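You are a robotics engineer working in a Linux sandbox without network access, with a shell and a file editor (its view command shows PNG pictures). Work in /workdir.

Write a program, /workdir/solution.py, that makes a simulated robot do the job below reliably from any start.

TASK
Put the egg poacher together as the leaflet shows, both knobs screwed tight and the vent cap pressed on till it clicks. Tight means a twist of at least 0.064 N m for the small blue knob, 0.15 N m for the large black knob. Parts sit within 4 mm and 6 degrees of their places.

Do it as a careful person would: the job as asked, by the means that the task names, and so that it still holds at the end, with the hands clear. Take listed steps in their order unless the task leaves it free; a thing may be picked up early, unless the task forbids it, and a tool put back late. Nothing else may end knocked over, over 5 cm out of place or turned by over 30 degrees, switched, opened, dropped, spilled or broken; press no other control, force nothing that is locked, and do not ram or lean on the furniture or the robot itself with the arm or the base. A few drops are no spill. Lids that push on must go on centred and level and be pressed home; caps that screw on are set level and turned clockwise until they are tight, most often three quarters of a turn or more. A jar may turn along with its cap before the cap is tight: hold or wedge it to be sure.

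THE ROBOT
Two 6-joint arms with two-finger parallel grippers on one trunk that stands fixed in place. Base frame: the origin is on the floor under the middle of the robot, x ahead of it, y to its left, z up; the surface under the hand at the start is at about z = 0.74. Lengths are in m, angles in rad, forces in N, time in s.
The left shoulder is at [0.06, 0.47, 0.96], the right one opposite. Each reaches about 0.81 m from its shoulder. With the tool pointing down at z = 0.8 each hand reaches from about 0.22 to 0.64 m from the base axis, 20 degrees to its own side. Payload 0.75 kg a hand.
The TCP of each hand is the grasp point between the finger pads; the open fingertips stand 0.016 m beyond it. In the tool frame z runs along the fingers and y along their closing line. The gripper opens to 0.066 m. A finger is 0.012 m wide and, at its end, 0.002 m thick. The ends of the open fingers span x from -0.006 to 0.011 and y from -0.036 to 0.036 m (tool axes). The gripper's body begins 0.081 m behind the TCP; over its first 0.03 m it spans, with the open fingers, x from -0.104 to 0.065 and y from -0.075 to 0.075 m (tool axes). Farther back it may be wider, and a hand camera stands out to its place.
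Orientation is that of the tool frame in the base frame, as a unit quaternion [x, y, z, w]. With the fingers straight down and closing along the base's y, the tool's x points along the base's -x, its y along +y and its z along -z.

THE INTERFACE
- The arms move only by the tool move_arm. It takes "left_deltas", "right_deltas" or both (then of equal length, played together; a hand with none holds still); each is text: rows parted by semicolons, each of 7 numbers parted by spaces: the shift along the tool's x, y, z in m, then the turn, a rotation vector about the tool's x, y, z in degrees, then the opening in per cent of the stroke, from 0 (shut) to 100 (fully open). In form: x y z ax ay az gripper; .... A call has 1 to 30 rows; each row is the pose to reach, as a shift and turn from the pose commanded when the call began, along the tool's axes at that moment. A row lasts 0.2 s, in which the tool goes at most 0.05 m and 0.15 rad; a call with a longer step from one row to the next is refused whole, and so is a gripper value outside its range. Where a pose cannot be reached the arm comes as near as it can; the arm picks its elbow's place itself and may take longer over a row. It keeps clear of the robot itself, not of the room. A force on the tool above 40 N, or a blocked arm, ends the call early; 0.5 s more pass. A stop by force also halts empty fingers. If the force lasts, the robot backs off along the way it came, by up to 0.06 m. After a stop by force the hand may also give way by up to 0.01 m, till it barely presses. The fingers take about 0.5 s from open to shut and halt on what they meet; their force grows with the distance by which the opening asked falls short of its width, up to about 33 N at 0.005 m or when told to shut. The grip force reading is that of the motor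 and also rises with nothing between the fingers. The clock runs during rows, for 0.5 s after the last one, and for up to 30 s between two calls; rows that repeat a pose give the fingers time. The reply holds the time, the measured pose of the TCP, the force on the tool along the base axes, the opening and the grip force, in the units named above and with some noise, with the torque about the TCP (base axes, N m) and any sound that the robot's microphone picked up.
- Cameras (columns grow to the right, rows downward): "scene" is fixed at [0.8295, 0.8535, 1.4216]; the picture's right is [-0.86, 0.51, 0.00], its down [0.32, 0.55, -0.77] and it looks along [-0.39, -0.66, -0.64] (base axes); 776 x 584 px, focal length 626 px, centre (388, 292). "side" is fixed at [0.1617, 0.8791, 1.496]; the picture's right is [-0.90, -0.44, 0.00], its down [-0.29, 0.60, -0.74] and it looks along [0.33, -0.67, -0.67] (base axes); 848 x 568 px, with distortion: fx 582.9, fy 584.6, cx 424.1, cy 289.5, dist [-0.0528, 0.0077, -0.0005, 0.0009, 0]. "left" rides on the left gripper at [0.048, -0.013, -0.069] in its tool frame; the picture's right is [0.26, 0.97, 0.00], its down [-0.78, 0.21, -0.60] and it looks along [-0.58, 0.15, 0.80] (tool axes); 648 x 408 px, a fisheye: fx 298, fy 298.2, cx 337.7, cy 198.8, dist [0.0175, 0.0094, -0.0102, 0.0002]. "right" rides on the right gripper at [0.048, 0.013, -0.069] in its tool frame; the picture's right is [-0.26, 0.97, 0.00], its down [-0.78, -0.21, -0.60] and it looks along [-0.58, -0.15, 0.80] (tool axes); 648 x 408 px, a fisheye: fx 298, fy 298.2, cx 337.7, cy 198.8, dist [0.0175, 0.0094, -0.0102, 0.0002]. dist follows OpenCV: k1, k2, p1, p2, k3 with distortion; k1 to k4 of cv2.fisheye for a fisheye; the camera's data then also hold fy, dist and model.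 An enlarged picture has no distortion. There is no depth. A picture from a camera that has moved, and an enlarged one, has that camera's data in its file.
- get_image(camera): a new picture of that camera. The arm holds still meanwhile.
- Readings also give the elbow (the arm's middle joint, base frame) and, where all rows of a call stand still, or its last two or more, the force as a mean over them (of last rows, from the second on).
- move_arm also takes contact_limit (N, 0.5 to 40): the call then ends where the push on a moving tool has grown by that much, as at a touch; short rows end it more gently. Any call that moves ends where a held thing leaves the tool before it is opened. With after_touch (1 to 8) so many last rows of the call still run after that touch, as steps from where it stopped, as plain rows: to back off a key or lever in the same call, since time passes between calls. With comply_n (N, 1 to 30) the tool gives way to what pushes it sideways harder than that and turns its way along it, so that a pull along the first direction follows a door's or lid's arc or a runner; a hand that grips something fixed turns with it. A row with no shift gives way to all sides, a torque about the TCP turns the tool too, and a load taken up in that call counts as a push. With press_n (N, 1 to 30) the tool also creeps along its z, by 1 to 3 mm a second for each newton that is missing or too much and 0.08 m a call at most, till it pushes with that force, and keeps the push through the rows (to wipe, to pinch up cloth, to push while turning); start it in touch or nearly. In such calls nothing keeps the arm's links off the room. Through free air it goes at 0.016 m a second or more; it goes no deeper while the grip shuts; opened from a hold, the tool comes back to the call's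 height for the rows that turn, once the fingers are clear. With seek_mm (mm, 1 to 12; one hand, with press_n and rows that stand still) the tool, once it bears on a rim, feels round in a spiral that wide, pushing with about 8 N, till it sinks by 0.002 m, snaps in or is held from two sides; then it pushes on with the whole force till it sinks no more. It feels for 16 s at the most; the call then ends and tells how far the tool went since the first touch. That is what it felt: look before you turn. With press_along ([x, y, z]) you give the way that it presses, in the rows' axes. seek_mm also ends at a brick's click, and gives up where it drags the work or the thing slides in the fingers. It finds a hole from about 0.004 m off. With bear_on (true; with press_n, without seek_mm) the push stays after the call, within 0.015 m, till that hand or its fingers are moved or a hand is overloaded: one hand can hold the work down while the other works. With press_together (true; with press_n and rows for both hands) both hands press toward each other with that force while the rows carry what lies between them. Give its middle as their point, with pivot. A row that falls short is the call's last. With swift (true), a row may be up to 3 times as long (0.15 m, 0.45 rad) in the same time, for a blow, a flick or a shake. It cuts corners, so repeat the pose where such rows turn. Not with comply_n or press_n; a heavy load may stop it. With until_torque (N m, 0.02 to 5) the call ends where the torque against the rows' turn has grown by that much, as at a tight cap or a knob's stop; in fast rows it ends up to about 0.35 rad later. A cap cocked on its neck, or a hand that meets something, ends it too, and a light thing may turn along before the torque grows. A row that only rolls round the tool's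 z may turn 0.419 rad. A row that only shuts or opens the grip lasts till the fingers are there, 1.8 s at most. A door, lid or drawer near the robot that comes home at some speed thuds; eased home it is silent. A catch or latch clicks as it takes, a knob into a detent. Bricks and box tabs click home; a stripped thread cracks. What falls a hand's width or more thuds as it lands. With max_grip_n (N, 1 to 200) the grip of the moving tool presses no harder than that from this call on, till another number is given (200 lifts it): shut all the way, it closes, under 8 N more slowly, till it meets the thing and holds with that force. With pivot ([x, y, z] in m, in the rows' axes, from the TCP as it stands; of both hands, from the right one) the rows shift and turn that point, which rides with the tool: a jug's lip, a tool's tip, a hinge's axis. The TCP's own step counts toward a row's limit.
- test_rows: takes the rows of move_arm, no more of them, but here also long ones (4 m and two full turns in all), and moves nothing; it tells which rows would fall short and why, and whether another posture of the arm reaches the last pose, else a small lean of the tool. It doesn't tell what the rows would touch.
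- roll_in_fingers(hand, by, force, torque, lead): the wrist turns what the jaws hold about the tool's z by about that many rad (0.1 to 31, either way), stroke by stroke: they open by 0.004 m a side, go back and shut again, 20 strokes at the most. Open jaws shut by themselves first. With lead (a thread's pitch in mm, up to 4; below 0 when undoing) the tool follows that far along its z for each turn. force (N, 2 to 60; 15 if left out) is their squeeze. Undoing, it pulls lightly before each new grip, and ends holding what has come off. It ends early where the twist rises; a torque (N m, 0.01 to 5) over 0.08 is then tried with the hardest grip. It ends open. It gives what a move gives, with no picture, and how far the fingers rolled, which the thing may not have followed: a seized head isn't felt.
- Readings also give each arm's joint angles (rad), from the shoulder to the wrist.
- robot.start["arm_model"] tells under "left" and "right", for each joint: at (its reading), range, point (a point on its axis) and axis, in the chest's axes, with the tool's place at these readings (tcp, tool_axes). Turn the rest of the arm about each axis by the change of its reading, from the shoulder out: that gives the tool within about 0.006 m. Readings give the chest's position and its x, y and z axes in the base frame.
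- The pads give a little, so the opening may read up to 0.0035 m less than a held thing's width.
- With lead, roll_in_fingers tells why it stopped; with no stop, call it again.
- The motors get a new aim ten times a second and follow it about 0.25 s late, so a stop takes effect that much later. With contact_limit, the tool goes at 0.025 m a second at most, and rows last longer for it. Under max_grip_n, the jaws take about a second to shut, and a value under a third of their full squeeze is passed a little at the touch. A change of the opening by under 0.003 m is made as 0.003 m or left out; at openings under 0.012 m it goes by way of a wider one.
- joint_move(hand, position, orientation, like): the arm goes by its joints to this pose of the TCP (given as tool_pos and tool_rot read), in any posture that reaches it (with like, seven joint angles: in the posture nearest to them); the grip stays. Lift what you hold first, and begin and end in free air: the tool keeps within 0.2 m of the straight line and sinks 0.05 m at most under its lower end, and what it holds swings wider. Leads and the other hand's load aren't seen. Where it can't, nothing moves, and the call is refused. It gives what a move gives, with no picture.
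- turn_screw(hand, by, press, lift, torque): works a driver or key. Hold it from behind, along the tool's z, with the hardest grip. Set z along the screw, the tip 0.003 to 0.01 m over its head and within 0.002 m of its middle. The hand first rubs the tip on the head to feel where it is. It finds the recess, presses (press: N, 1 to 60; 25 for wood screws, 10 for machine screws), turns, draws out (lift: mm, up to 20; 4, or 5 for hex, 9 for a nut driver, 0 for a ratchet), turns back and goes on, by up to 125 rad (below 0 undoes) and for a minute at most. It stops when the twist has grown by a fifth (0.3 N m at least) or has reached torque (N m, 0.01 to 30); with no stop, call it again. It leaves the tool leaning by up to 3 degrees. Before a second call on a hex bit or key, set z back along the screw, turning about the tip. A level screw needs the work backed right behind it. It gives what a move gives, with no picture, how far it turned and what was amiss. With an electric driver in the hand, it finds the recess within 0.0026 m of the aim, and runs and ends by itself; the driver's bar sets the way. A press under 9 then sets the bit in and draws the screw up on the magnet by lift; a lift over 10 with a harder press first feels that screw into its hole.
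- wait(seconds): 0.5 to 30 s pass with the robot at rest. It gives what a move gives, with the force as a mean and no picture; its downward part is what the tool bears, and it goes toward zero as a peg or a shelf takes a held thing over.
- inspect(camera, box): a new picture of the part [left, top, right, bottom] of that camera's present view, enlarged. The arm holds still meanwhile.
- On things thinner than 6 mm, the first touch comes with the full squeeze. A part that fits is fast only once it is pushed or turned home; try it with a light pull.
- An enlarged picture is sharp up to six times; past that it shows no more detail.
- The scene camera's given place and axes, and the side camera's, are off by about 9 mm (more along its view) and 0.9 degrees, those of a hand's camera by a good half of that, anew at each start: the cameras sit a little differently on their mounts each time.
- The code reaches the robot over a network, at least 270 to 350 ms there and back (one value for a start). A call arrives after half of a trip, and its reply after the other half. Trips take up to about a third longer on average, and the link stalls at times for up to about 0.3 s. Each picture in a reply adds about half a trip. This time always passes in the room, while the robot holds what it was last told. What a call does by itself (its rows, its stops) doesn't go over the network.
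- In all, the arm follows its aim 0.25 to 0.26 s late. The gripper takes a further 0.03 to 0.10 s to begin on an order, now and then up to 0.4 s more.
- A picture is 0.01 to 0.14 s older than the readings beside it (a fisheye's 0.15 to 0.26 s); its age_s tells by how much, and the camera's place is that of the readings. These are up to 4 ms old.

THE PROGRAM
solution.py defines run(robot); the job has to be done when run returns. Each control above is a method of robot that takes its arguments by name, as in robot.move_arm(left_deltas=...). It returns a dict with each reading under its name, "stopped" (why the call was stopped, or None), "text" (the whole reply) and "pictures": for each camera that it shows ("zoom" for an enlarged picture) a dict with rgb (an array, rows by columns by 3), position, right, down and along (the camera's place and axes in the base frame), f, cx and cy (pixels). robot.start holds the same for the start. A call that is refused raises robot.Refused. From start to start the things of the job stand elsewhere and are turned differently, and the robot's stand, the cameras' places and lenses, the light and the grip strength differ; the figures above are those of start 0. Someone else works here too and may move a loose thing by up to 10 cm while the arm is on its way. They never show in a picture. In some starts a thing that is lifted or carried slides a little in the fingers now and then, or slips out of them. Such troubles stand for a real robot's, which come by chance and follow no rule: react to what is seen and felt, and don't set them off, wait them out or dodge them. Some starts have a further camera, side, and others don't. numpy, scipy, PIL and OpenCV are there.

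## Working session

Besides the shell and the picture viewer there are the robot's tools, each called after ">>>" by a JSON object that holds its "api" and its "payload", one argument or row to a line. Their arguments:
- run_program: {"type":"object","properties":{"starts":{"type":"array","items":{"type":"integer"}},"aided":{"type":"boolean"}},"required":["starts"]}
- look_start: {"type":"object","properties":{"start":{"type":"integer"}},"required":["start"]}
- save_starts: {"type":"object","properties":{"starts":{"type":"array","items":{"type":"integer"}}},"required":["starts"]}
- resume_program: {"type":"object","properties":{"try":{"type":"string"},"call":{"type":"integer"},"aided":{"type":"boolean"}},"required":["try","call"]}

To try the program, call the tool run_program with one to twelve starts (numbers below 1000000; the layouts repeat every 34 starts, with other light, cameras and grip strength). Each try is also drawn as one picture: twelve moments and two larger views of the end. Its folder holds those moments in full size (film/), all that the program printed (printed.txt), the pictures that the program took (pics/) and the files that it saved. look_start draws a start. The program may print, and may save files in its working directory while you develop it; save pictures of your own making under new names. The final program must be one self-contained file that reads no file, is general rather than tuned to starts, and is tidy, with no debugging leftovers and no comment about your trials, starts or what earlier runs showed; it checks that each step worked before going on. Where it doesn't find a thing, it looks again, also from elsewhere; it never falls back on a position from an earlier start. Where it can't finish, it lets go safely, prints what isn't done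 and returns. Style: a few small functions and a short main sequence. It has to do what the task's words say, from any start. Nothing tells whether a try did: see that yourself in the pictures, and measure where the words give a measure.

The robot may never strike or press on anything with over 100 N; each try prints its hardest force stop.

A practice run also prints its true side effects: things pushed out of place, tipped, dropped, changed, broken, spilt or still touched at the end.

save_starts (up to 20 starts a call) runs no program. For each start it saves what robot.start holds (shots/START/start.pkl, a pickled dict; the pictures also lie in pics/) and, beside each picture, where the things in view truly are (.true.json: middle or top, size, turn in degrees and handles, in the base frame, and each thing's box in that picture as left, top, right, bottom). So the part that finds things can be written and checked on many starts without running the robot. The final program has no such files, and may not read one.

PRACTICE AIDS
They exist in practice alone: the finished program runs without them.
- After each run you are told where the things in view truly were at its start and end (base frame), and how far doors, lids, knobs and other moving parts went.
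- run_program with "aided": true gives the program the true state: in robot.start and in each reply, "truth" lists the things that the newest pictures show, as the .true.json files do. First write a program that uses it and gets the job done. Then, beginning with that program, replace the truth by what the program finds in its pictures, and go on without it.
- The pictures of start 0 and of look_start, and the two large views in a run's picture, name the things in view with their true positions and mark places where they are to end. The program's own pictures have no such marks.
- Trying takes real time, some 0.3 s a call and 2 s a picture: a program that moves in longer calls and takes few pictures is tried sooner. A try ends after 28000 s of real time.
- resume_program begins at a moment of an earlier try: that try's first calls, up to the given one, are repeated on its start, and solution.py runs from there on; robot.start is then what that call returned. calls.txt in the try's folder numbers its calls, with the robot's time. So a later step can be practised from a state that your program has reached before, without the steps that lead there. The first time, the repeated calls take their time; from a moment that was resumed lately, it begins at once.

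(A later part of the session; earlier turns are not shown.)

```bash
cd /workdir; cat src/d_bench.py src/e_handling.py
```

```text
# ---------------------------------------------------------------- the things on the table

SURVEY = ((0.33, 0.36, 0), (0.28, 0.10, 0), (0.44, 0.15, -20), (0.50, 0.30, -70),
          (0.54, 0.30, 20), (0.45, 0.35, 90), (0.52, 0.50, 20))
PARKING = (0.33, 0.45, 0)


@dataclass(eq=False)
class Thing:
    """A part as last seen. `moves` counts its moves, for it is a landmark only while it stays put."""
    part: Part
    pose: np.ndarray
    level: float = TABLE
    votes: np.ndarray = 0.0
    moves: int = 0
    fitted: bool = False

    @property
    def xy(self):
        return self.pose[:2, 3]

    @property
    def yaw(self):
        return bearing(self.pose[:, 0])

    @property
    def top(self):
        return self.level + self.part.height * MM

    @property
    def aloft(self):
        return self.level > TABLE + 0.01

    @property
    def tumbled(self):
        return self.pose[2, 2] < 0.7

    @property
    def landmark(self):
        return self.part.name, self.moves

    @property
    def footprint(self):
        """Upright cylinders (x, y, radius, top) that enclose it."""
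        handle = [[*apply(self.pose, np.array([r * MM, 0, 0]))[:2], 0.016, self.top] for r in range(115, 240, 15)]
        return np.array([[*self.xy, self.part.radius, self.top]] + handle * (self.part is PAN))

    def moved_to(self, xy, level, yaw):
        """Expect it at a new place, and turned about like this."""
        self.pose, self.level, self.moves = upright(xy, level, yaw), level, self.moves + 1
        self.votes = 0.02 * np.cos(YAWS - yaw) ** 15 - 0.25 * (abs(wrap(YAWS - yaw)) > 30 * DEG)

    def vote(self, view):
        """Let a view have its say on which way the thing is turned."""
        if self.part.period:
            nearness = min(1, 0.25 / norm(self.pose[:3, 3] - view.camera[:3, 3]))
            self.votes = self.votes + yaw_votes(view, self.part, self.pose[:3, 3]) * nearness ** 2
            if self.votes.max() > 0.06:
                self.pose = upright(self.xy, self.pose[2, 3], elected(self.votes))

    def update(self, view, fit):
        self.pose = fit.pose if self.tumbled else upright(fit.xy, fit.pose[2, 3], self.yaw)
        self.vote(view)
        if self.part is CARRIER and abs(wrap(fit.yaw - self.yaw, CARRIER.period)) < 3 * DEG:
            self.pose = upright(fit.xy, fit.pose[2, 3], fit.yaw)


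def gap(cylinders, others):
    """The least free distance between two sets of footprints."""
    return (norm(cylinders[:, None, :2] - others[:, :2]) - cylinders[:, 2:3] - others[:, 2]).min()


def swept(cylinders, shift):
    """The footprints that these pass through on a straight shift."""
    return np.vstack([cylinders + np.r_[share * shift, 0, 0] for share in np.linspace(0, 1, 21)])


class Bench:
    """Both arms and all the parts. `busy` is the arm over the table, `witness` the one that last saw the pan."""

    def __init__(self, robot):
        self.left, self.right = self.arms = Arm(robot, "left"), Arm(robot, "right")
        self.things, self.busy, self.witness = [], None, None
        self.places, self.room, self.reserved = np.zeros((0, 2)), np.zeros(0), np.zeros((0, 4))

    def __getitem__(self, part):
        return next(thing for thing in self.things if thing.part is part)

    @property
    def stack(self):
        return [thing for thing in self.things if thing.fitted]

    def footprints(self, *spared):
        return np.vstack([thing.footprint for thing in self.things if thing not in spared])

    def use(self, arm):
        """Park the other arm, so that this one has the table to itself."""
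        if self.busy not in (None, arm):
            self.busy.travel(overlook(self.busy, *PARKING), opening=STROKE)
        self.busy = arm
        return arm


def overlook(arm, x, y, yaw):
    side = np.sign(arm.shoulder[1])
    return frame([x, side * y, TABLE + 0.26], rot(side * yaw * DEG * UP) @ rot([0, 10 * DEG, 0]) @ DOWN)


def sweep(bench, arm, turn):
    """Pictures of this arm's half of the table."""
    views = []
    for x, y, yaw in SURVEY:
        bench.use(arm).travel(overlook(arm, x, y, yaw + turn), opening=STROKE)
        views.append(arm.look())
    return views


def calibrate_on(arm, views):
    for _ in range(2):
        arm.sightings = []
        for view in views:
            for part, fit in find_large(view).items():
                arm.note(view, fit, (part.name, 0), TABLE)
        arm.calibrate()
        for view in views:
            arm.place_view(view)


def identify(views, parts, known=()):
    """Things for these parts, at the places that most views agree on and that nothing else claims."""
    claims, things = [], []
    for part in set(parts):
        seen = [(view, fit) for view in views for fit in find(view, part)]
        for _, first in seen:
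            near = [(view, fit) for view, fit in seen if norm(fit.xy - first.xy) < 0.025]
            claims.append((sum(fit.quality for _, fit in near), part, near))
    for _, part, near in sorted(claims, key=lambda claim: -claim[0]):
        thing = Thing(part, np.eye(4))
        for view, fit in sorted(near, key=lambda pair: pair[1].quality):
            thing.update(view, fit)
        wanted = sum(other.part is part for other in things) < parts.count(part)
        if wanted and all(gap(thing.footprint[:1], other.footprint) > -0.02 for other in (*known, *things)):
            things.append(thing)
    return things


def map_table(views, things):
    """Places on the table and how far each lies from its edge or from anything unknown."""
    grid = np.stack(np.broadcast_arrays(*np.ix_(*(np.arange(*span, 0.01) for span in AREA.T)), TABLE), -1)
    table = sum(bare_table(view, grid) for view in views) > 0
    for x, y, radius, _ in np.vstack([thing.footprint for thing in things]):
        table |= norm(grid[..., :2] - [x, y]) < radius + 0.02
    table = cv2.morphologyEx(np.pad(table.astype(np.uint8), 3), cv2.MORPH_CLOSE, np.ones((3, 3)))
    room = cv2.distanceTransform(table, cv2.DIST_L2, 5)[3:-3, 3:-3] * 0.01
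    return grid[..., :2].reshape(-1, 2), room.ravel()


def survey(bench):
    """Calibrate both arms and find every part, looking from new stations until none is missing."""
    parts = [part for part in LARGE + SMALL for _ in range(part.count)]
    views = {arm: [] for arm in bench.arms}
    for turn in (0, 30, -30):
        for arm in bench.arms:
            views[arm] += sweep(bench, arm, turn)
            calibrate_on(arm, views[arm])
        bench.things = identify(sum(views.values(), []), parts)
        if len(bench.things) == len(parts):
            bench.places, bench.room = map_table(sum(views.values(), []), bench.things)
            return
    raise Failure("not all the parts are in sight")


def vicinity(thing, slack):
    return thing.xy + np.array([[-slack], [slack]])


def unclaimed(bench, thing, xy):
    """Whether no other thing that looks like this one is known to stand here."""
    part = thing.part
    return all(norm(xy - other.xy) > max(part.radius, 0.025) for other in bench.things if norm(other.xy - thing.xy) > 0.02
               and (other.part.colour is part.colour or {part, other.part} <= set(LARGE)))


def sight(bench, arm, thing, view, slack, least=0.15):
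    """Update a thing from a view in which it stands within `slack` of where it was; False if too little shows."""
    part, far = thing.part, slack > 0.01
    guess = thing.pose if thing.tumbled else upright(thing.xy, thing.level, thing.yaw)
    fit = fit_part(view, part, guess, min(slack, 6 * MM))
    fits = [fit] if fit.match > (0.45 if far else 0.2) and fit.shown > (0.45 if far else least) else []
    if far:
        found = find(view, part, vicinity(thing, slack), thing.level, bare=not (thing.fitted or thing.aloft))
        fits += [fit for fit in found if unclaimed(bench, thing, fit.xy)]
    if not fits:
        return False
    fit = max(fits, key=lambda fit: fit.match - norm(fit.xy - thing.xy))
    if norm(fit.xy - thing.xy) > 0.02:
        thing.moved_to(fit.xy, thing.level, thing.yaw)
    if part in LARGE and fit.match > 0.4 and not (part is LID and thing.aloft):
        seen = inverse(view.camera) @ fit.pose
        arm.note(view, fit, thing.landmark, thing.level)
        arm.calibrate()
        arm.place_view(view)
        fit.pose = view.camera @ seen
    thing.update(view, fit)
    return True


def must_see(bench, arm, thing, view, slack):
    yaw = thing.yaw
    seen = sight(bench, arm, thing, view, slack)
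    if not seen or (thing.part in (PAN, CUP) and abs(wrap(thing.yaw - yaw)) > 25 * DEG):
        raise Failure(f"the {thing.part.name} is not as it was")


def shift_stack(bench, shift, spared=None):
    for thing in bench.stack:
        if thing is not spared:
            thing.pose = frame(thing.pose[:3, 3] + np.r_[shift, 0], thing.pose[:3, :3])


def sight_stack(bench, arm, view, slack):
    """Update all that is fitted from the rim of the pan or the lid, then from the collar; False if neither shows."""
    rim, collar = bench[LID if bench[LID].fitted else PAN], bench[COLLAR]
    for thing in bench.stack:
        if thing.part in SMALL and thing.top > rim.top:
            view.hide_part(thing.part, thing.pose)
    seen = False
    for mark, within, least in [(rim, slack, 0.15)] + [(collar, 2 * MM, 0.35)] * collar.fitted:
        before = mark.xy
        if sight(bench, arm, mark, view, within, least):
            shift_stack(bench, mark.xy - before, spared=mark)
            bench.witness, seen = arm, True
    return seen


def inspect_stack(bench, arm, turn=0):
    """Find the pan anew from above, looking along its handle or swung round by `turn` degrees."""
    pan = bench[PAN]
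    yaw = pan.yaw + turn * DEG
    point = np.r_[pan.xy, TABLE + 0.23] - 0.05 * heading(yaw)
    bench.use(arm).travel(arm.raised(arm.reaching(point, yaw), 0), TABLE + 0.21, STROKE)
    view = arm.look()
    if not (sight_stack(bench, arm, view, 6 * MM) or sight_stack(bench, arm, view, 0.13)):
        raise Failure("the pan is not where it was")
    if bench[LID].fitted:
        pan.vote(view)
    return view


def look_at(bench, arm, thing, turn):
    """A view of a thing from above, with the camera swung round it by `turn` degrees."""
    yaw = bearing(thing.pose[:3, 3] - arm.shoulder) + turn * DEG
    point = np.r_[thing.xy, thing.level + (0.17 if thing.part in LARGE else 0.13)] - 0.02 * heading(yaw)
    bench.use(arm).travel(arm.raised(arm.leaning(point, yaw, 0), 0), max(point[2], TABLE + 0.17), STROKE)
    return arm.look()


def see_posture(bench, thing, views):
    """See whether a small thing stands, lies or is upside down; False if it isn't near where it was."""
    part, poses, votes = thing.part, [], 0
    attitudes = [(0, 0), (0, np.pi)] + [(yaw, np.pi / 2) for yaw in YAWS[::5]]
    for view in views:
        for xy in candidates(view, part, vicinity(thing, 0.13), TABLE):
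            fits = [fit_part(view, part, resting(part, xy, *attitude), 4 * MM) for attitude in attitudes]
            clear = max(fit.match * fit.shown for fit in fits) > 0.35 and filling(view, part, upright(xy, TABLE)) > 0.2
            if clear and unclaimed(bench, thing, xy):
                thing.moved_to(xy, TABLE, 0)
                poses = [fit.pose for fit in fits]
                votes += np.array([fit.match * (1 + 0.4 * end_vote(view, part, fit.pose)) for fit in fits])
                break
    if poses:
        thing.pose = poses[np.argmax(votes)]
    return bool(poses)


def examine(bench, thing):
    """Look for a loose thing from three sides near where it was; False if it isn't there."""
    arm = min(bench.arms, key=lambda arm: norm(thing.xy - arm.shoulder[:2]))
    views = (look_at(bench, arm, thing, turn) for turn in (0, 70, -70))
    if thing.part in TIPPY and not thing.aloft:
        return see_posture(bench, thing, views)
    return sum(sight(bench, arm, thing, view, 0.13) for view in views) > 0


def search(bench, thing):
    """Find a loose thing anew: near where it was, and all over the table if it isn't there or may have fallen."""
    if not thing.aloft and examine(bench, thing):
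        return
    views = [view for arm in bench.arms for view in sweep(bench, arm, 15)]
    found = identify(views, [thing.part], [other for other in bench.things if other is not thing])
    for place in [(guess.xy, guess.level, guess.yaw) for guess in (*found, thing)]:
        thing.moved_to(*place)
        if examine(bench, thing):
            return
    raise Failure(f"the {thing.part.name} is nowhere in sight")


# ---------------------------------------------------------------- handling

GRIPS = {  # part: height of the grip, width between the pads (mm), pads' offset from the roll axis
    CARRIER: (9, 16, 3), LID: (52.5, 14, 3), CUP: (42, 4, 3), COLLAR: (6, 50, 3),
    BLUE_KNOB: (12, 24, 0), BLACK_KNOB: (19, 36, 0), CAP: (9, 18, 2)}
PAD = 10.8 * MM
SHIFTS = (  # how a load may shift in the hand: along and about the tool's axes, downward, and the match it must gain
    ((1, 0.4, 1), (0.01, 0.01, 0.01), 0, 0), ((1, 0.4, 1), (0.01, 0.01, 0.01), 5, 0.03),
    ((2.5, 0.8, 2.5), (0.03, 0.12, 0.05), 0, 0.06), ((6, 2, 6), (0.07, 0.3, 0.12), 0, 0.15))
BODY = np.array([[x, y, -81] for x in (-30, 30) for y in (-75, -40, 40, 75)]
                + [[x, y, z] for x, z in ((-104, -81), (-65, -81), (65, -62), (40, -62)) for y in (-30, 0, 30)]) * MM


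def gape(part):
    return min(STROKE, (GRIPS[part][1] + 20) * MM)


def pinches(thing, outward, by_rim):
    """Points at which the pads can meet on a thing, each with the direction of the squeeze."""
    origin, height = thing.pose[:3, 3], GRIPS[thing.part][0] * MM
    if by_rim:
        sides = [heading(outward + turn) for turn in np.arange(135, 226, 15) * DEG]
        return [(origin + (30.5 * side + 23 * UP) * MM, side * np.cos(15 * DEG) - UP * np.sin(15 * DEG))
                for side in sides if side @ thing.pose[:3, 0] < 0.6]
    if thing.part is CUP:
        return [(origin + 31.5 * MM * thing.pose[:3, 0] + height * UP, thing.pose[:3, 0])]
    return [(origin + height * UP, heading(outward + turn)) for turn in np.arange(0, 180, 15) * DEG]


def grips(arm, thing, lean, by_rim):
    """Tool poses whose fingers lean outward by this angle, each with the pose that the squeeze gives the thing.

    Only a cup may be tipped by the squeeze, and only away from the table.
    """
    for point, squeeze in pinches(thing, bearing(thing.xy - arm.shoulder[:2]), by_rim):
        for side in (-1, 1):
            tool = arm.leaning(point + 4 * MM * np.sin(lean) * UP, bearing(squeeze) - side * np.pi / 2, lean)
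            tip = np.cross(squeeze, side * tool[:3, 1])
            squeezed = frame(point, rot(tip)) @ frame(-point) @ thing.pose
            if norm(tip) < 3 * DEG or (thing.part is CUP and squeezed[2, 3] > thing.pose[2, 3] - 2 * MM):
                yield tool @ frame([-GRIPS[thing.part][2] * MM, 0, -PAD]), squeezed


def clearance(bench, tool, thing):
    """How far the open hand stays from the furniture and from the things other than this one."""
    fingers = [finger_corners(gape(thing.part), side, length) for side in (-1, 1) for length in np.arange(0, 0.08, 0.015)]
    points = apply(tool, np.vstack(fingers + [BODY]))
    x, y, radius, top = bench.footprints(thing).T
    beside = norm(points[:, None, :2] - np.c_[x, y]) - radius
    body = points[-len(BODY):]
    leaflet = 0.72 + 0.3 * (body[:, 2] - TABLE) - body[:, 0] + np.maximum(0, abs(body[:, 1] - 0.2) - 0.33)
    platform = np.maximum(points[:, 0] - 0.195, points[:, 2] - TABLE - 0.05)
    return min(np.maximum(beside, points[:, 2:] - top).min(), body[:, 2].min() - TABLE, leaflet.min(), platform.min())


def reaches(arm, tool):
    """Joint angles at a tool pose if the arm also has room to come and go there, else None."""
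    joints = arm.solve_all([tool, backed(tool, 0.03), lifted(tool, 0.01)])
    return None if joints is None or joints[:, 4].min() < 0.17 or abs(joints[:, 3]).max() > 1 else joints[0]


def best_grip(bench, arms, thing, most_lean, suits=None, by_rim=False):
    """The most upright clear grip that reaches a thing and suits its seat, or None.

    A grip is an arm, its tool's pose in the thing's frame and the held thing's pose in the tool's.
    """
    for lean in np.arange(0, most_lean + 1, 4) * DEG:
        for arm in arms:
            options = []
            for tool, squeezed in grips(arm, thing, lean, by_rim):
                q = reaches(arm, tool)
                free = 0 if q is None else 1 if thing.aloft else clearance(bench, tool, thing)
                if free > 6 * MM and (thing.part in SMALL or q[2] > 0.55):
                    merit = min(free, 0.02) / 0.01 - abs(q[5]) - abs(q[3]) + min(q[2], 0.7)
                    options.append((merit, inverse(thing.pose) @ tool, inverse(tool) @ squeezed))
            for _, grip, held in sorted(options, key=lambda option: -option[0]):
                if suits is None or suits(arm, held):
                    return arm, grip, held
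    return None


def workable(bench, arm, tool, thing):
    return clearance(bench, tool, thing) > 0.011 and reaches(arm, tool) is not None


def slanted(part, pose, lean=38 * DEG, roll=0.0):
    """The tool pose across a tumbled part, with the hand leaning toward the part's top."""
    axes = rot(pose[:3, 1] * lean) @ rot((bearing(pose[:, 1]) - np.pi / 2 + roll) * UP) @ DOWN
    point = apply(pose, GRIPS[part][0] * MM * UP) + 4 * MM * np.sin(lean) * UP
    return frame(point, axes) @ frame([-3.5 * MM, 0, -PAD])


def righting_grip(bench, arms, thing):
    """A leaning grip that can give a tumbled thing a quarter turn, else any that can move it; or None."""
    for attitude in [()] + [(lean * DEG, roll) for lean in (0, 15, -15, 30, -30) for roll in (0, np.pi)]:
        for arm in arms:
            for spin in YAWS[::10] if thing.pose[2, 2] < -0.7 else [0]:
                pose = thing.pose @ upright((0, 0), 0, spin)
                tool = slanted(thing.part, pose, *attitude)
                if workable(bench, arm, tool, thing):
                    return arm, inverse(thing.pose) @ tool, inverse(tool) @ pose
    return None


def pick(bench, thing, choose):
    """Steer the fingers round a thing and lift it a little. choose(arms) gives an arm and a grip."""
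    part, choice = thing.part, choose(bench.arms)
    if choice is None:
        raise Failure(f"no grip reaches the {part.name}")
    arm, grip, _ = choice
    for back in (0.1, 0.075, 0.05):
        above = arm.raised(backed(thing.pose @ grip, back), thing.level + (0.17 if part in LARGE else 0.13))
        if arm.solve(above) is not None:
            break
    bench.use(arm).travel(above, opening=STROKE)
    must_see(bench, arm, thing, arm.look(), 6 * MM if thing.aloft or thing.tumbled else 0.03)
    _, grip, held = choose([arm]) or choice
    if arm.solve(thing.pose @ grip, spare=0.1) is None:
        raise Failure(f"the {part.name} is out of reach now")
    arm.travel(arm.raised(backed(thing.pose @ grip, 0.045), 0), above[2, 3])
    must_see(bench, arm, thing, arm.look(), 5 * MM)
    arm.move(backed(thing.pose @ grip, 0.025), opening=gape(part))
    sight(bench, arm, thing, arm.look(), 2 * MM, 0.25)
    arm.trim(backed(thing.pose @ grip, 0.01))
    arm.settle(thing.pose @ grip)
    arm.load, arm.held = thing, inverse(arm.tool) @ thing.pose @ grip @ held
    arm.held[1, 3] = held[1, 3]
    close_on(arm, part)
    clear = arm.raised(lifted(arm.tool, 0.02), 0)
    for _ in range(3):
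        if arm.tool[2, 3] < clear[2, 3] - 8 * MM:
            arm.move(clear)
    measure_load(arm, arm.look())
    return arm


def holds(arm, part):
    return arm.read("opening") > (GRIPS[part][1] * 0.8 - 2) * MM


def check_grip(arm, part):
    if not holds(arm, part):
        raise Failure(f"the {part.name} is not in the hand")


def close_on(arm, part):
    arm.grip(0)
    check_grip(arm, part)


def measure_load(arm, view):
    """Measure anew how the load lies in the hand, allowing for a slide, and blank it out of the view."""
    part, guess = arm.load.part, arm.tool @ arm.held
    check_grip(arm, part)
    to_part = shift_matrix(guess[:3, 3] - apply(arm.tool, PAD * UP)) @ np.kron(np.eye(2), arm.tool[:3, :3])
    best = 0.3
    for along, about, down, cost in SHIFTS * (part is not LID):
        spread = to_part @ np.diag([*np.multiply(along, MM), *about]) ** 2 @ to_part.T + np.diag(np.eye(6)[2] * down * MM) ** 2
        fit = fit_edges(view, lambda pose: outline(part, view, pose), guess, spread, 4 + 6 * max(*along, down), part.rough * MM)
        if fit.match - cost > best:
            best, arm.held = fit.match - cost, inverse(arm.tool) @ fit.pose
    view.hide_part(part, arm.tool @ arm.held)
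    return view


def holding_at(arm, pose):
    """The tool pose that puts the load at this pose."""
    return pose @ inverse(arm.held)


def carry(bench, arm, pose):
    """Take the load to a pose, just high enough to clear what lies on the way."""
    now, part = arm.tool @ arm.held, arm.load.part
    width = max(part.radius, 0.04 + 0.16 * norm(arm.tool[:2, 2]))
    way = swept(np.array([[*now[:2, 3], width, 0]]), (pose - now)[:2, 3])
    tops = [cylinder[3] for cylinder in bench.footprints(arm.load) if gap(way, cylinder[None]) < 0.02]
    arm.travel(arm.raised(holding_at(arm, pose), 0), max(tops + [TABLE]) + 0.035 + arm.tool[2, 3] - now[2, 3])


def off(arm, pose):
    """How far the load is from this pose."""
    return (arm.tool @ arm.held - pose)[:3, 3]


def descend(arm, pose):
    """Lower the load in short steps until it is at this pose or rests on something."""
    height = off(arm, pose)[2]
    while height > -2 * MM and off(arm, pose)[2] < height + 5.5 * MM:
        height = max(height - 4 * MM, -2.5 * MM)
        arm.trim(holding_at(arm, lifted(pose, height)), learn=0)


def release(arm):
    """Take the strain out of the arm, so that it doesn't spring, and open: a little from a cup, wide from the rest."""
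    width = arm.read("opening")
    arm.bear(2)
    arm.grip(min(STROKE, width + (11 if width < 8 * MM else 26) * MM))


def withdraw(arm):
    arm.move(arm.raised(backed(arm.tool, 0.025), 0), arm.raised(backed(arm.tool, 0.05), 0))


def let_go(arm, level):
    """Leave the load where it rests."""
    pose = arm.tool @ arm.held
    arm.load.moved_to(pose[:2, 3], level, bearing(pose[:, 0]))
    release(arm)
    arm.load = None
    withdraw(arm)


def free_places(bench, arm, least_reach):
    """Clear places on the table for the load: near ones first, and those where it can be taken again upright."""
    thing, places = arm.load, bench.places
    others = np.vstack([bench.footprints(thing), bench.reserved])
    free = np.minimum(bench.room, (norm(places[:, None] - others[:, :2]) - others[:, 2]).min(1)) - thing.part.radius
    reach = norm(places - arm.shoulder[:2]) + 0.03 * (thing.part is CUP)
    cost = norm(places - thing.xy) + 4 * np.maximum(0, 0.04 - free) + 6 * np.maximum(0, reach - 0.55)
    usable = (free > 0.012) & (reach > least_reach) & (reach < 0.74)
    return places[usable][np.argsort(cost[usable])]


def standing_poses(bench, arm):
    """Poses on the table for a load that stood upright."""
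    thing, fingers = arm.load, holding_at(arm, upright((0, 0), 0))[:3, 2]
    for xy in free_places(bench, arm, max(0.3, 0.17 + 0.62 * np.arccos(min(1, -fingers[2]))))[:300]:
        for outward in (bearing(thing.xy - arm.shoulder[:2]) - thing.yaw, bearing(fingers)):
            yield upright(xy, TABLE, bearing(xy - arm.shoulder[:2]) - outward)


def righted_poses(bench, arm):
    """Poses on the table for a tumbled load: upright or nearly so, else such that the next grip can turn it."""
    thing, places = arm.load, free_places(bench, arm, 0.33)[:900:15]
    for tilt in np.array([6, 12, 90, 96, 102, 180]) * DEG:
        for xy in places:
            for pose in (resting(thing.part, xy, yaw, tilt) for yaw in YAWS[::8]):
                if tilt < 1 or workable(bench, arm, slanted(thing.part, pose), thing):
                    yield pose


def put_down(bench, arm):
    """Set the load down at the best free place, or else where it came from."""
    thing = arm.load
    poses = (righted_poses if thing.tumbled else standing_poses)(bench, arm)
    pose = next((pose for pose in poses if workable(bench, arm, holding_at(arm, pose), thing)), None)
    pose, level = (thing.pose, thing.level) if pose is None else (pose, TABLE)
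    carry(bench, arm, lifted(pose, 0.025))
    measure_load(arm, arm.look())
    arm.settle(arm.raised(holding_at(arm, lifted(pose, 0.008)), 0), 3 * MM)
    descend(arm, frame(pose[:3, 3] + off(arm, pose) * [1, 1, 0], pose[:3, :3]))
    let_go(arm, level)


def set_aside(bench, thing):
    """Move a thing to a free place within upright reach, with a leaning hand if it lies far off or has tumbled."""
    def choose(arms):
        if thing.tumbled:
            return righting_grip(bench, arms, thing)
        return (best_grip(bench, arms, thing, 32)
                or best_grip(bench, arms, thing, 56, by_rim=thing.part is CUP))

    put_down(bench, pick(bench, thing, choose))
```

```bash
cd /workdir; cat src/f_task.py src/g_run.py
```

```text
# ---------------------------------------------------------------- the pan

WORK = np.array([0.32, 0.03])


def hook(arm, centre, pull):
    """The tool pose with open fingers against the inside of the pan's wall, on the side of the pull."""
    tip = np.r_[centre + 80 * MM * pull, TABLE + 0.036]
    pose = arm.reaching(tip + 0.016 * UP, bearing(-pull))
    return frame(tip - 0.016 * pose[:3, 2], pose[:3, :3])


def in_the_way(bench, pan):
    """The things that the pan would run into on its way to the work place."""
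    bench.reserved = swept(pan.footprint, WORK - pan.xy)
    blocking = []
    for thing in bench.things:
        own = pan.footprint[:1 if thing.part is LID else None]
        closest = gap(thing.footprint, swept(own, WORK - pan.xy))
        if thing is not pan and closest < min(0.012, gap(thing.footprint, own) - 0.003):
            blocking.append(thing)
    return sorted(blocking, key=lambda thing: thing.part.radius)


def drag_pan(bench, pan):
    """Hook the fingers into the pan and draw it to the work place."""
    pull = (WORK - pan.xy) / norm(WORK - pan.xy)
    arm = min(bench.arms, key=lambda arm: max(norm(xy + 0.08 * pull - arm.shoulder[:2]) for xy in (pan.xy, WORK)))
    bench.use(arm).travel(arm.raised(hook(arm, pan.xy, pull), TABLE + 0.19), opening=STROKE)
    must_see(bench, arm, pan, arm.look(), 0.03)
    pull = (WORK - pan.xy) / norm(WORK - pan.xy)
    start = hook(arm, pan.xy - 0.012 * pull, pull)
    arm.move(arm.raised(lifted(start, 0.045), 0), start, opening=0.03)
    arm.move(hook(arm, WORK - min(0.01, norm(WORK - pan.xy)) * pull, pull), speed=0.3)
    arm.trim(hook(arm, WORK, pull), learn=0)
    end = hook(arm, WORK - 0.012 * pull, pull)
    arm.move(end, arm.raised(end, TABLE + 0.08))
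    arm.move(arm.raised(end, TABLE + 0.19), opening=STROKE)
    pan.moved_to(WORK, TABLE, pan.yaw)
    must_see(bench, arm, pan, arm.look(), 0.06)


def bring_pan(bench, pan):
    """Clear the way and bring the pan to where both hands can work upright."""
    for _ in range(4):
        if norm(WORK - pan.xy) < 8 * MM:
            pan.fitted = True
            return
        for thing in in_the_way(bench, pan):
            persist(bench, thing, set_aside)
        drag_pan(bench, pan)
    raise Failure("the pan doesn't come to the work place")


# ---------------------------------------------------------------- assembly

SEATS = {  # part: what it sits on, its foot's distance from that one's axis and its height on it, its way in (mm)
    CARRIER: (PAN, 0, 46, 16), BLUE_KNOB: (CARRIER, 0, 14.5, 8), CUP: (CARRIER, 56, -23.5, 26),
    LID: (PAN, 0, 56, 6), COLLAR: (LID, 0, 46, 16), BLACK_KNOB: (LID, 0, 54, 8), CAP: (VENT, 0, 48.5, 8)}
TWISTS = {BLUE_KNOB: 0.064, BLACK_KNOB: 0.15}
MOST_LEAN = {CUP: 32, BLUE_KNOB: 0, BLACK_KNOB: 0}
TRIES = 8


def seats(bench, part):
    """The poses that the part may end in."""
    base, radius, height, _ = SEATS[part]
    if part is CUP:
        poses = [upright(heading(turn) * radius * MM, height * MM, turn) for turn in np.arange(45, 360, 90) * DEG]
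    else:
        poses = [upright((0, 0), height * MM, turn) for turn in np.arange(0, 6.28, part.period or 10 * DEG)]
    taken = [thing.xy for thing in bench.stack if thing.part is part]
    return [pose for pose in bench[base].pose @ np.array(poses) if all(norm(xy - pose[:2, 3]) > 0.03 for xy in taken)]


def tipped(arm, pose, lean):
    """A pose leaning a little toward the shoulder, which lengthens the arm's reach."""
    return nudged(pose, np.r_[0, 0, 0, np.cross(heading(bearing(pose[:3, 3] - arm.shoulder)), UP) * lean])


def awkwardness(bench, arm, part, seat, tool, roll):
    """Cups fill the left side first, the cap keeps the lid's middle in view and knobs need room to turn."""
    if part is CUP:
        return -norm(seat[:2, 3] - bench.right.shoulder[:2])
    if part is CAP:
        return -tool[:3, 0] @ bench[VENT].pose[:3, 0]
    return abs(roll + ROLL) if part in TWISTS else abs(roll)


def best_seat(bench, arm, part, held):
    """The seat that suits a part held like this best; None if none is in reach."""
    options = []
    for seat in seats(bench, part):
        for lean in np.array([0, 3, 6] if part is CUP else [0]) * DEG:
            pose = tipped(arm, seat, lean)
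            tool = pose @ inverse(held)
            joints = arm.solve_all([tool, lifted(tool, (SEATS[part][3] + 5) * MM)])
            if joints is not None and tool[2, 2] < -np.cos(24 * DEG):
                options.append((awkwardness(bench, arm, part, seat, tool, joints[0] @ arm.clockwise), len(options), pose))
                break
    return min(options)[2] if options else None


def fetch(bench, thing):
    """Take a thing in a grip that also reaches its seat; first bring it nearer if there is no such grip."""
    def choose(arms):
        return best_grip(bench, arms, thing, MOST_LEAN.get(thing.part, 20),
                         lambda arm, held: best_seat(bench, arm, thing.part, held) is not None)

    for _ in range(4):
        choice = choose(bench.arms)
        if choice:
            break
        set_aside(bench, thing)
    if choice and thing.part in LARGE:
        for turn in (90, 0):
            inspect_stack(bench, choice[0], turn)
    elif choice and choice[0] is not bench.witness:
        inspect_stack(bench, choice[0])
    return pick(bench, thing, choose)


def sight_base(bench, arm, part, view):
    """Update what a part sits on, and with it all that is fitted; False if the view doesn't tell where that is."""
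    base = bench[SEATS[part][0]]
    seen = sight_stack(bench, arm, view, 3 * MM)
    if base.part is CARRIER:
        base.vote(view)
        return sight(bench, arm, base, view, 2 * MM) or seen
    return sight(bench, arm, base, view, 3 * MM, 0.35) if base.part is VENT else seen


def seat_of_load(bench, arm):
    seat = best_seat(bench, arm, arm.load.part, arm.held)
    if seat is None:
        raise Failure(f"the seat of the {arm.load.part.name} is out of reach")
    return seat


def offer(bench, arm):
    """Hold the load just above the way in to its seat, steered by the camera; returns the seat's pose."""
    part = arm.load.part
    base, way_in = bench[SEATS[part][0]], SEATS[part][3] * MM
    seen = part in LARGE
    if seen:
        shift_stack(bench, arm.landmarks.get(base.landmark, base.xy) - base.xy)
    carry(bench, arm, lifted(seat_of_load(bench, arm), way_in + 0.025))
    for height in (0.009, 0.004):
        view = measure_load(arm, arm.look())
        seen |= part in SMALL and sight_base(bench, arm, part, view)
        seat = seat_of_load(bench, arm)
        arm.settle(holding_at(arm, lifted(seat, way_in + height)), 0.7 * MM)
    if not seen:
        raise Failure(f"the {base.part.name} doesn't show")
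    return seat


def sink(arm, newtons):
    """Bear down until the hand sinks no more."""
    for _ in range(5):
        before = arm.tool[2, 3]
        arm.bear(newtons)
        if arm.tool[2, 3] > before - 1.5 * MM:
            return


def feel_in(arm, seat, width):
    """Bear lightly on the load and feel round its seat for the way in."""
    sink(arm, 4)
    arm.stir(-off(arm, seat)[:2], width)
    sink(arm, 4)


def lower(bench, arm, seat):
    """Lower the load into its seat, feeling round where it catches or might; True if it is down."""
    part = arm.load.part
    down = (2.2 if part is CAP else 3.2) * MM
    descend(arm, seat)
    for attempt, width in enumerate([3.5, 5] if part is CAP else [4, 6, 8]):
        unsure = part in (LID, CAP) and not attempt
        if unsure or off(arm, seat)[2] > (0 if part is LID and attempt < 2 else down):
            feel_in(arm, seat, width * MM)
    return off(arm, seat)[2] < down or "snap" in arm.heard


def start_thread(bench, arm, seat):
    """Set a knob on its stud and give it a first turn; True if it has caught, else it is turned back."""
    part = arm.load.part
    descend(arm, lifted(seat, 6 * MM))
    feel_in(arm, seat, 3.5 * MM)
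    if off(arm, seat)[2] > 8.5 * MM:
        feel_in(arm, seat, 6 * MM)
    if off(arm, seat)[2] > 10 * MM:
        return False
    arm.bear(10)
    before = arm.q @ arm.clockwise
    arm.roll(2 * ROLL, until_torque=0.1)
    arm.bear(2)
    sight_base(bench, arm, part, measure_load(arm, arm.look()))
    caught = norm(off(arm, bench[SEATS[part][0]].pose)[:2]) < 4.5 * MM
    if not caught:
        arm.roll(before - arm.q @ arm.clockwise - 0.1)
    return caught


def set_in(bench, arm):
    """Bring the load into its seat, offering it anew where it misses; returns the seat's pose."""
    part, arm.heard = arm.load.part, ""
    for _ in range(3):
        seat = offer(bench, arm)
        if (start_thread if part in TWISTS else lower)(bench, arm, seat):
            return seat
    raise Failure(f"the {part.name} doesn't go in")


def check_seated(bench, arm, thing):
    """Look from above whether a thing sits in its place."""
    part = thing.part
    arm.move(arm.raised(arm.tool, max(thing.level + 0.11, TABLE + 0.2)), opening=STROKE)
    view = arm.look()
    must_see(bench, arm, thing, view, 3 * MM)
    view.hide_part(part, thing.pose)
    sight_base(bench, arm, part, view)
    if min(norm(seat[:2, 3] - thing.xy) for seat in seats(bench, part)) > (14 if part is LID else 8) * MM:
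        raise Failure(f"the {part.name} doesn't sit in its place")


def stirred_up(bench):
    for thing in bench.stack:
        thing.moved_to(thing.xy, thing.level, thing.yaw)


def install(bench, thing):
    arm = fetch(bench, thing)
    set_in(bench, arm)
    base, _, height, _ = SEATS[thing.part]
    flats = bearing(arm.tool[:, 0])
    let_go(arm, bench[base].level + height * MM)
    stirred_up(bench)
    if thing.part in TWISTS:
        thing.moved_to(bench[base].xy, thing.level, flats)
    else:
        check_seated(bench, arm, thing)
    thing.fitted = True


# ---------------------------------------------------------------- the knobs and the cap

def knob_grip(arm, knob, way=1):
    """The upright tool pose on a knob's flats with the most room to turn this way; None if there is none."""
    height = knob.level + (GRIPS[knob.part][0] + 1) * MM + PAD
    tools = [upright(knob.xy, height, knob.yaw + turn) @ frame(0, DOWN) for turn in np.arange(0, 360, 90) * DEG]
    tools = [tool for tool in tools if arm.solve_all([tool]) is not None]
    return min(tools, key=lambda tool: way * arm.solve(tool) @ arm.clockwise, default=None)


def approach_knob(bench, knob, way=1):
    """Bring an open hand over a knob on its stud."""
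    arm = next((arm for arm in (bench.busy, *bench.arms) if knob_grip(arm, knob) is not None), None)
    if arm is None:
        raise Failure(f"the {knob.part.name} is out of reach")
    if arm is not bench.witness:
        inspect_stack(bench, arm)
    bench.use(arm).travel(arm.raised(lifted(knob_grip(arm, knob, way), 0.045), 0), opening=STROKE)
    base = bench[SEATS[knob.part][0]]
    if not sight_base(bench, arm, knob.part, arm.look()):
        raise Failure(f"the {base.part.name} doesn't show")
    knob.moved_to(base.xy, knob.level, knob.yaw)
    return arm


def turn_knob(bench, knob, angle, newtons, **options):
    """Take a knob, turn it clockwise while bearing on it, and open again; True if nothing stopped it."""
    arm = bench.busy
    tool = knob_grip(arm, knob, np.sign(angle))
    if tool is None:
        raise Failure(f"the {knob.part.name} is out of reach")
    arm.move(tool)
    arm.settle(tool, 1.5 * MM)
    close_on(arm, knob.part)
    arm.bear(newtons)
    free = arm.roll(angle, **options)
    release(arm)
    shift_stack(bench, arm.tool[:2, 3] - knob.xy)
    knob.moved_to(knob.xy, knob.level, bearing(arm.tool[:, 0]))
    return free


def tighten(bench, knob):
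    """Turn a knob slowly, bearing on it so that the work doesn't turn along; True if it is tight."""
    return not turn_knob(bench, knob, 1.2, 20, until_torque=TWISTS[knob.part] + 0.17)


def screw_tight(bench, knob):
    arm = approach_knob(bench, knob)
    for _ in range(16):
        if not turn_knob(bench, knob, 2 * ROLL, 12, until_torque=0.07) and tighten(bench, knob):
            withdraw(arm)
            return
    raise Failure(f"the {knob.part.name} doesn't get tight")


def skew(bench, knob):
    """How far the part under a knob is turned from the pan's handle."""
    base = bench[SEATS[knob.part][0]]
    stirred_up(bench)
    base.votes = 0.0
    for turn in (30, -30):
        sight_base(bench, bench.busy, knob.part, inspect_stack(bench, bench.busy, turn))
    return wrap(base.yaw - bench[PAN].yaw, base.part.period)


def fasten(bench, knob):
    """Screw a knob tight; then, with its weight taken off, turn the part under it until it lines up with the handle."""
    screw_tight(bench, knob)
    for _ in range(4):
        angle = skew(bench, knob)
        if abs(angle) < 3 * DEG:
            return
        arm = approach_knob(bench, knob, np.sign(angle))
        turn_knob(bench, knob, angle, -4)
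        if not tighten(bench, knob):
            raise Failure(f"the {knob.part.name} has come loose")
        withdraw(arm)
    raise Failure(f"the {SEATS[knob.part][0].name} doesn't line up with the handle")


def fingertips_on(arm, cap):
    """The tool pose with the shut fingertips on the middle of the cap's top."""
    top = cap.pose[:3, 3] + CAP.height * MM * UP
    axes = arm.reaching(top + 0.016 * UP, bearing(-arm.tool[:, 0]))[:3, :3]
    return frame(top, axes) @ frame(-finger_corners(0, 1, 0)[:2].mean(0))


def press_home(bench, cap):
    """Unless the cap has snapped on already, press on its top ever harder until it does."""
    arm = bench.busy
    if "snap" in arm.heard:
        return
    for height in (0.05, 0.02):
        arm.travel(arm.raised(lifted(fingertips_on(arm, cap), height), 0), opening=STROKE)
        must_see(bench, arm, cap, arm.look(), 3 * MM)
    arm.grip(0)
    arm.settle(lifted(fingertips_on(arm, cap), 4 * MM))
    arm.trim(fingertips_on(arm, cap), learn=0)
    for newtons in range(5, 50, 5):
        if "snap" not in arm.heard:
            sink(arm, newtons)
    arm.bear(0)
    withdraw(arm)
    if "snap" not in arm.heard:
        raise Failure("the vent cap doesn't click")


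# ---------------------------------------------------------------- the job

def note_fall(bench, arm):
    """Expect a load that has left the hand right below it: in its seat if it was over that, else on the table."""
    thing, pose = arm.load, arm.tool @ arm.held
    base, _, height, _ = SEATS[thing.part]
    ready = any(other.part is base for other in bench.stack)
    over = ready and any(norm(seat[:2, 3] - pose[:2, 3]) < 0.02 for seat in seats(bench, thing.part))
    thing.moved_to(pose[:2, 3], bench[base].level + height * MM if over else TABLE, bearing(pose[:, 0]))


def free_hand(bench):
    """Set down what the busy hand still holds and raise the open hand."""
    arm = bench.busy
    if arm.load and holds(arm, arm.load.part):
        put_down(bench, arm)
    if arm.load:
        note_fall(bench, arm)
    if arm.asked == 0:
        release(arm)
    arm.load = None
    arm.move(arm.raised(arm.tool, TABLE + 0.2))


def recover(bench, thing):
    """Free the hand, find a thing anew and stand it up if it has tumbled."""
    free_hand(bench)
    bench.witness = None
    if thing.fitted:
        inspect_stack(bench, bench.busy)
        return
    for _ in range(5):
        search(bench, thing)
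        if not thing.tumbled:
            return
        set_aside(bench, thing)
    raise Failure(f"the {thing.part.name} doesn't stand up")


def persist(bench, thing, step):
    """Try a step on a thing several times, recovering after each failure."""
    for attempt in range(TRIES):
        try:
            if attempt:
                recover(bench, thing)
            return step(bench, thing)
        except Failure as trouble:
            print(f"Trying again, as {trouble}.")
    raise Failure(f"the {thing.part.name} could not be handled")


def in_order(bench, parts):
    return [thing for part in parts
            for thing in sorted(bench.things, key=lambda thing: norm(thing.xy - bench.left.shoulder[:2])) if thing.part is part]


def assemble(bench, thing):
    if thing.part is CAP:
        lid = bench[LID]
        bench.things.append(Thing(VENT, lid.pose @ frame([56 * MM, 0, 0]), lid.level, fitted=True))
    persist(bench, thing, install)
    if thing.part in TWISTS:
        persist(bench, thing, fasten)
    elif thing.part is CAP:
        persist(bench, thing, press_home)


def run(robot):
    bench = Bench(robot)
    try:
        survey(bench)
        persist(bench, bench[PAN], bring_pan)
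        for thing in in_order(bench, SEATS):
            assemble(bench, thing)
        print("The egg poacher is put together.")
    except Failure as trouble:
        missing = [thing.part.name for thing in bench.things if not thing.fitted]
        print(f"Not done, as {trouble}. Not fitted: {', '.join(missing) or 'nothing'}.")
    try:
        free_hand(bench)
        bench.use(None)
    except Failure as trouble:
        print(f"The hand is not clear, as {trouble}.")
```

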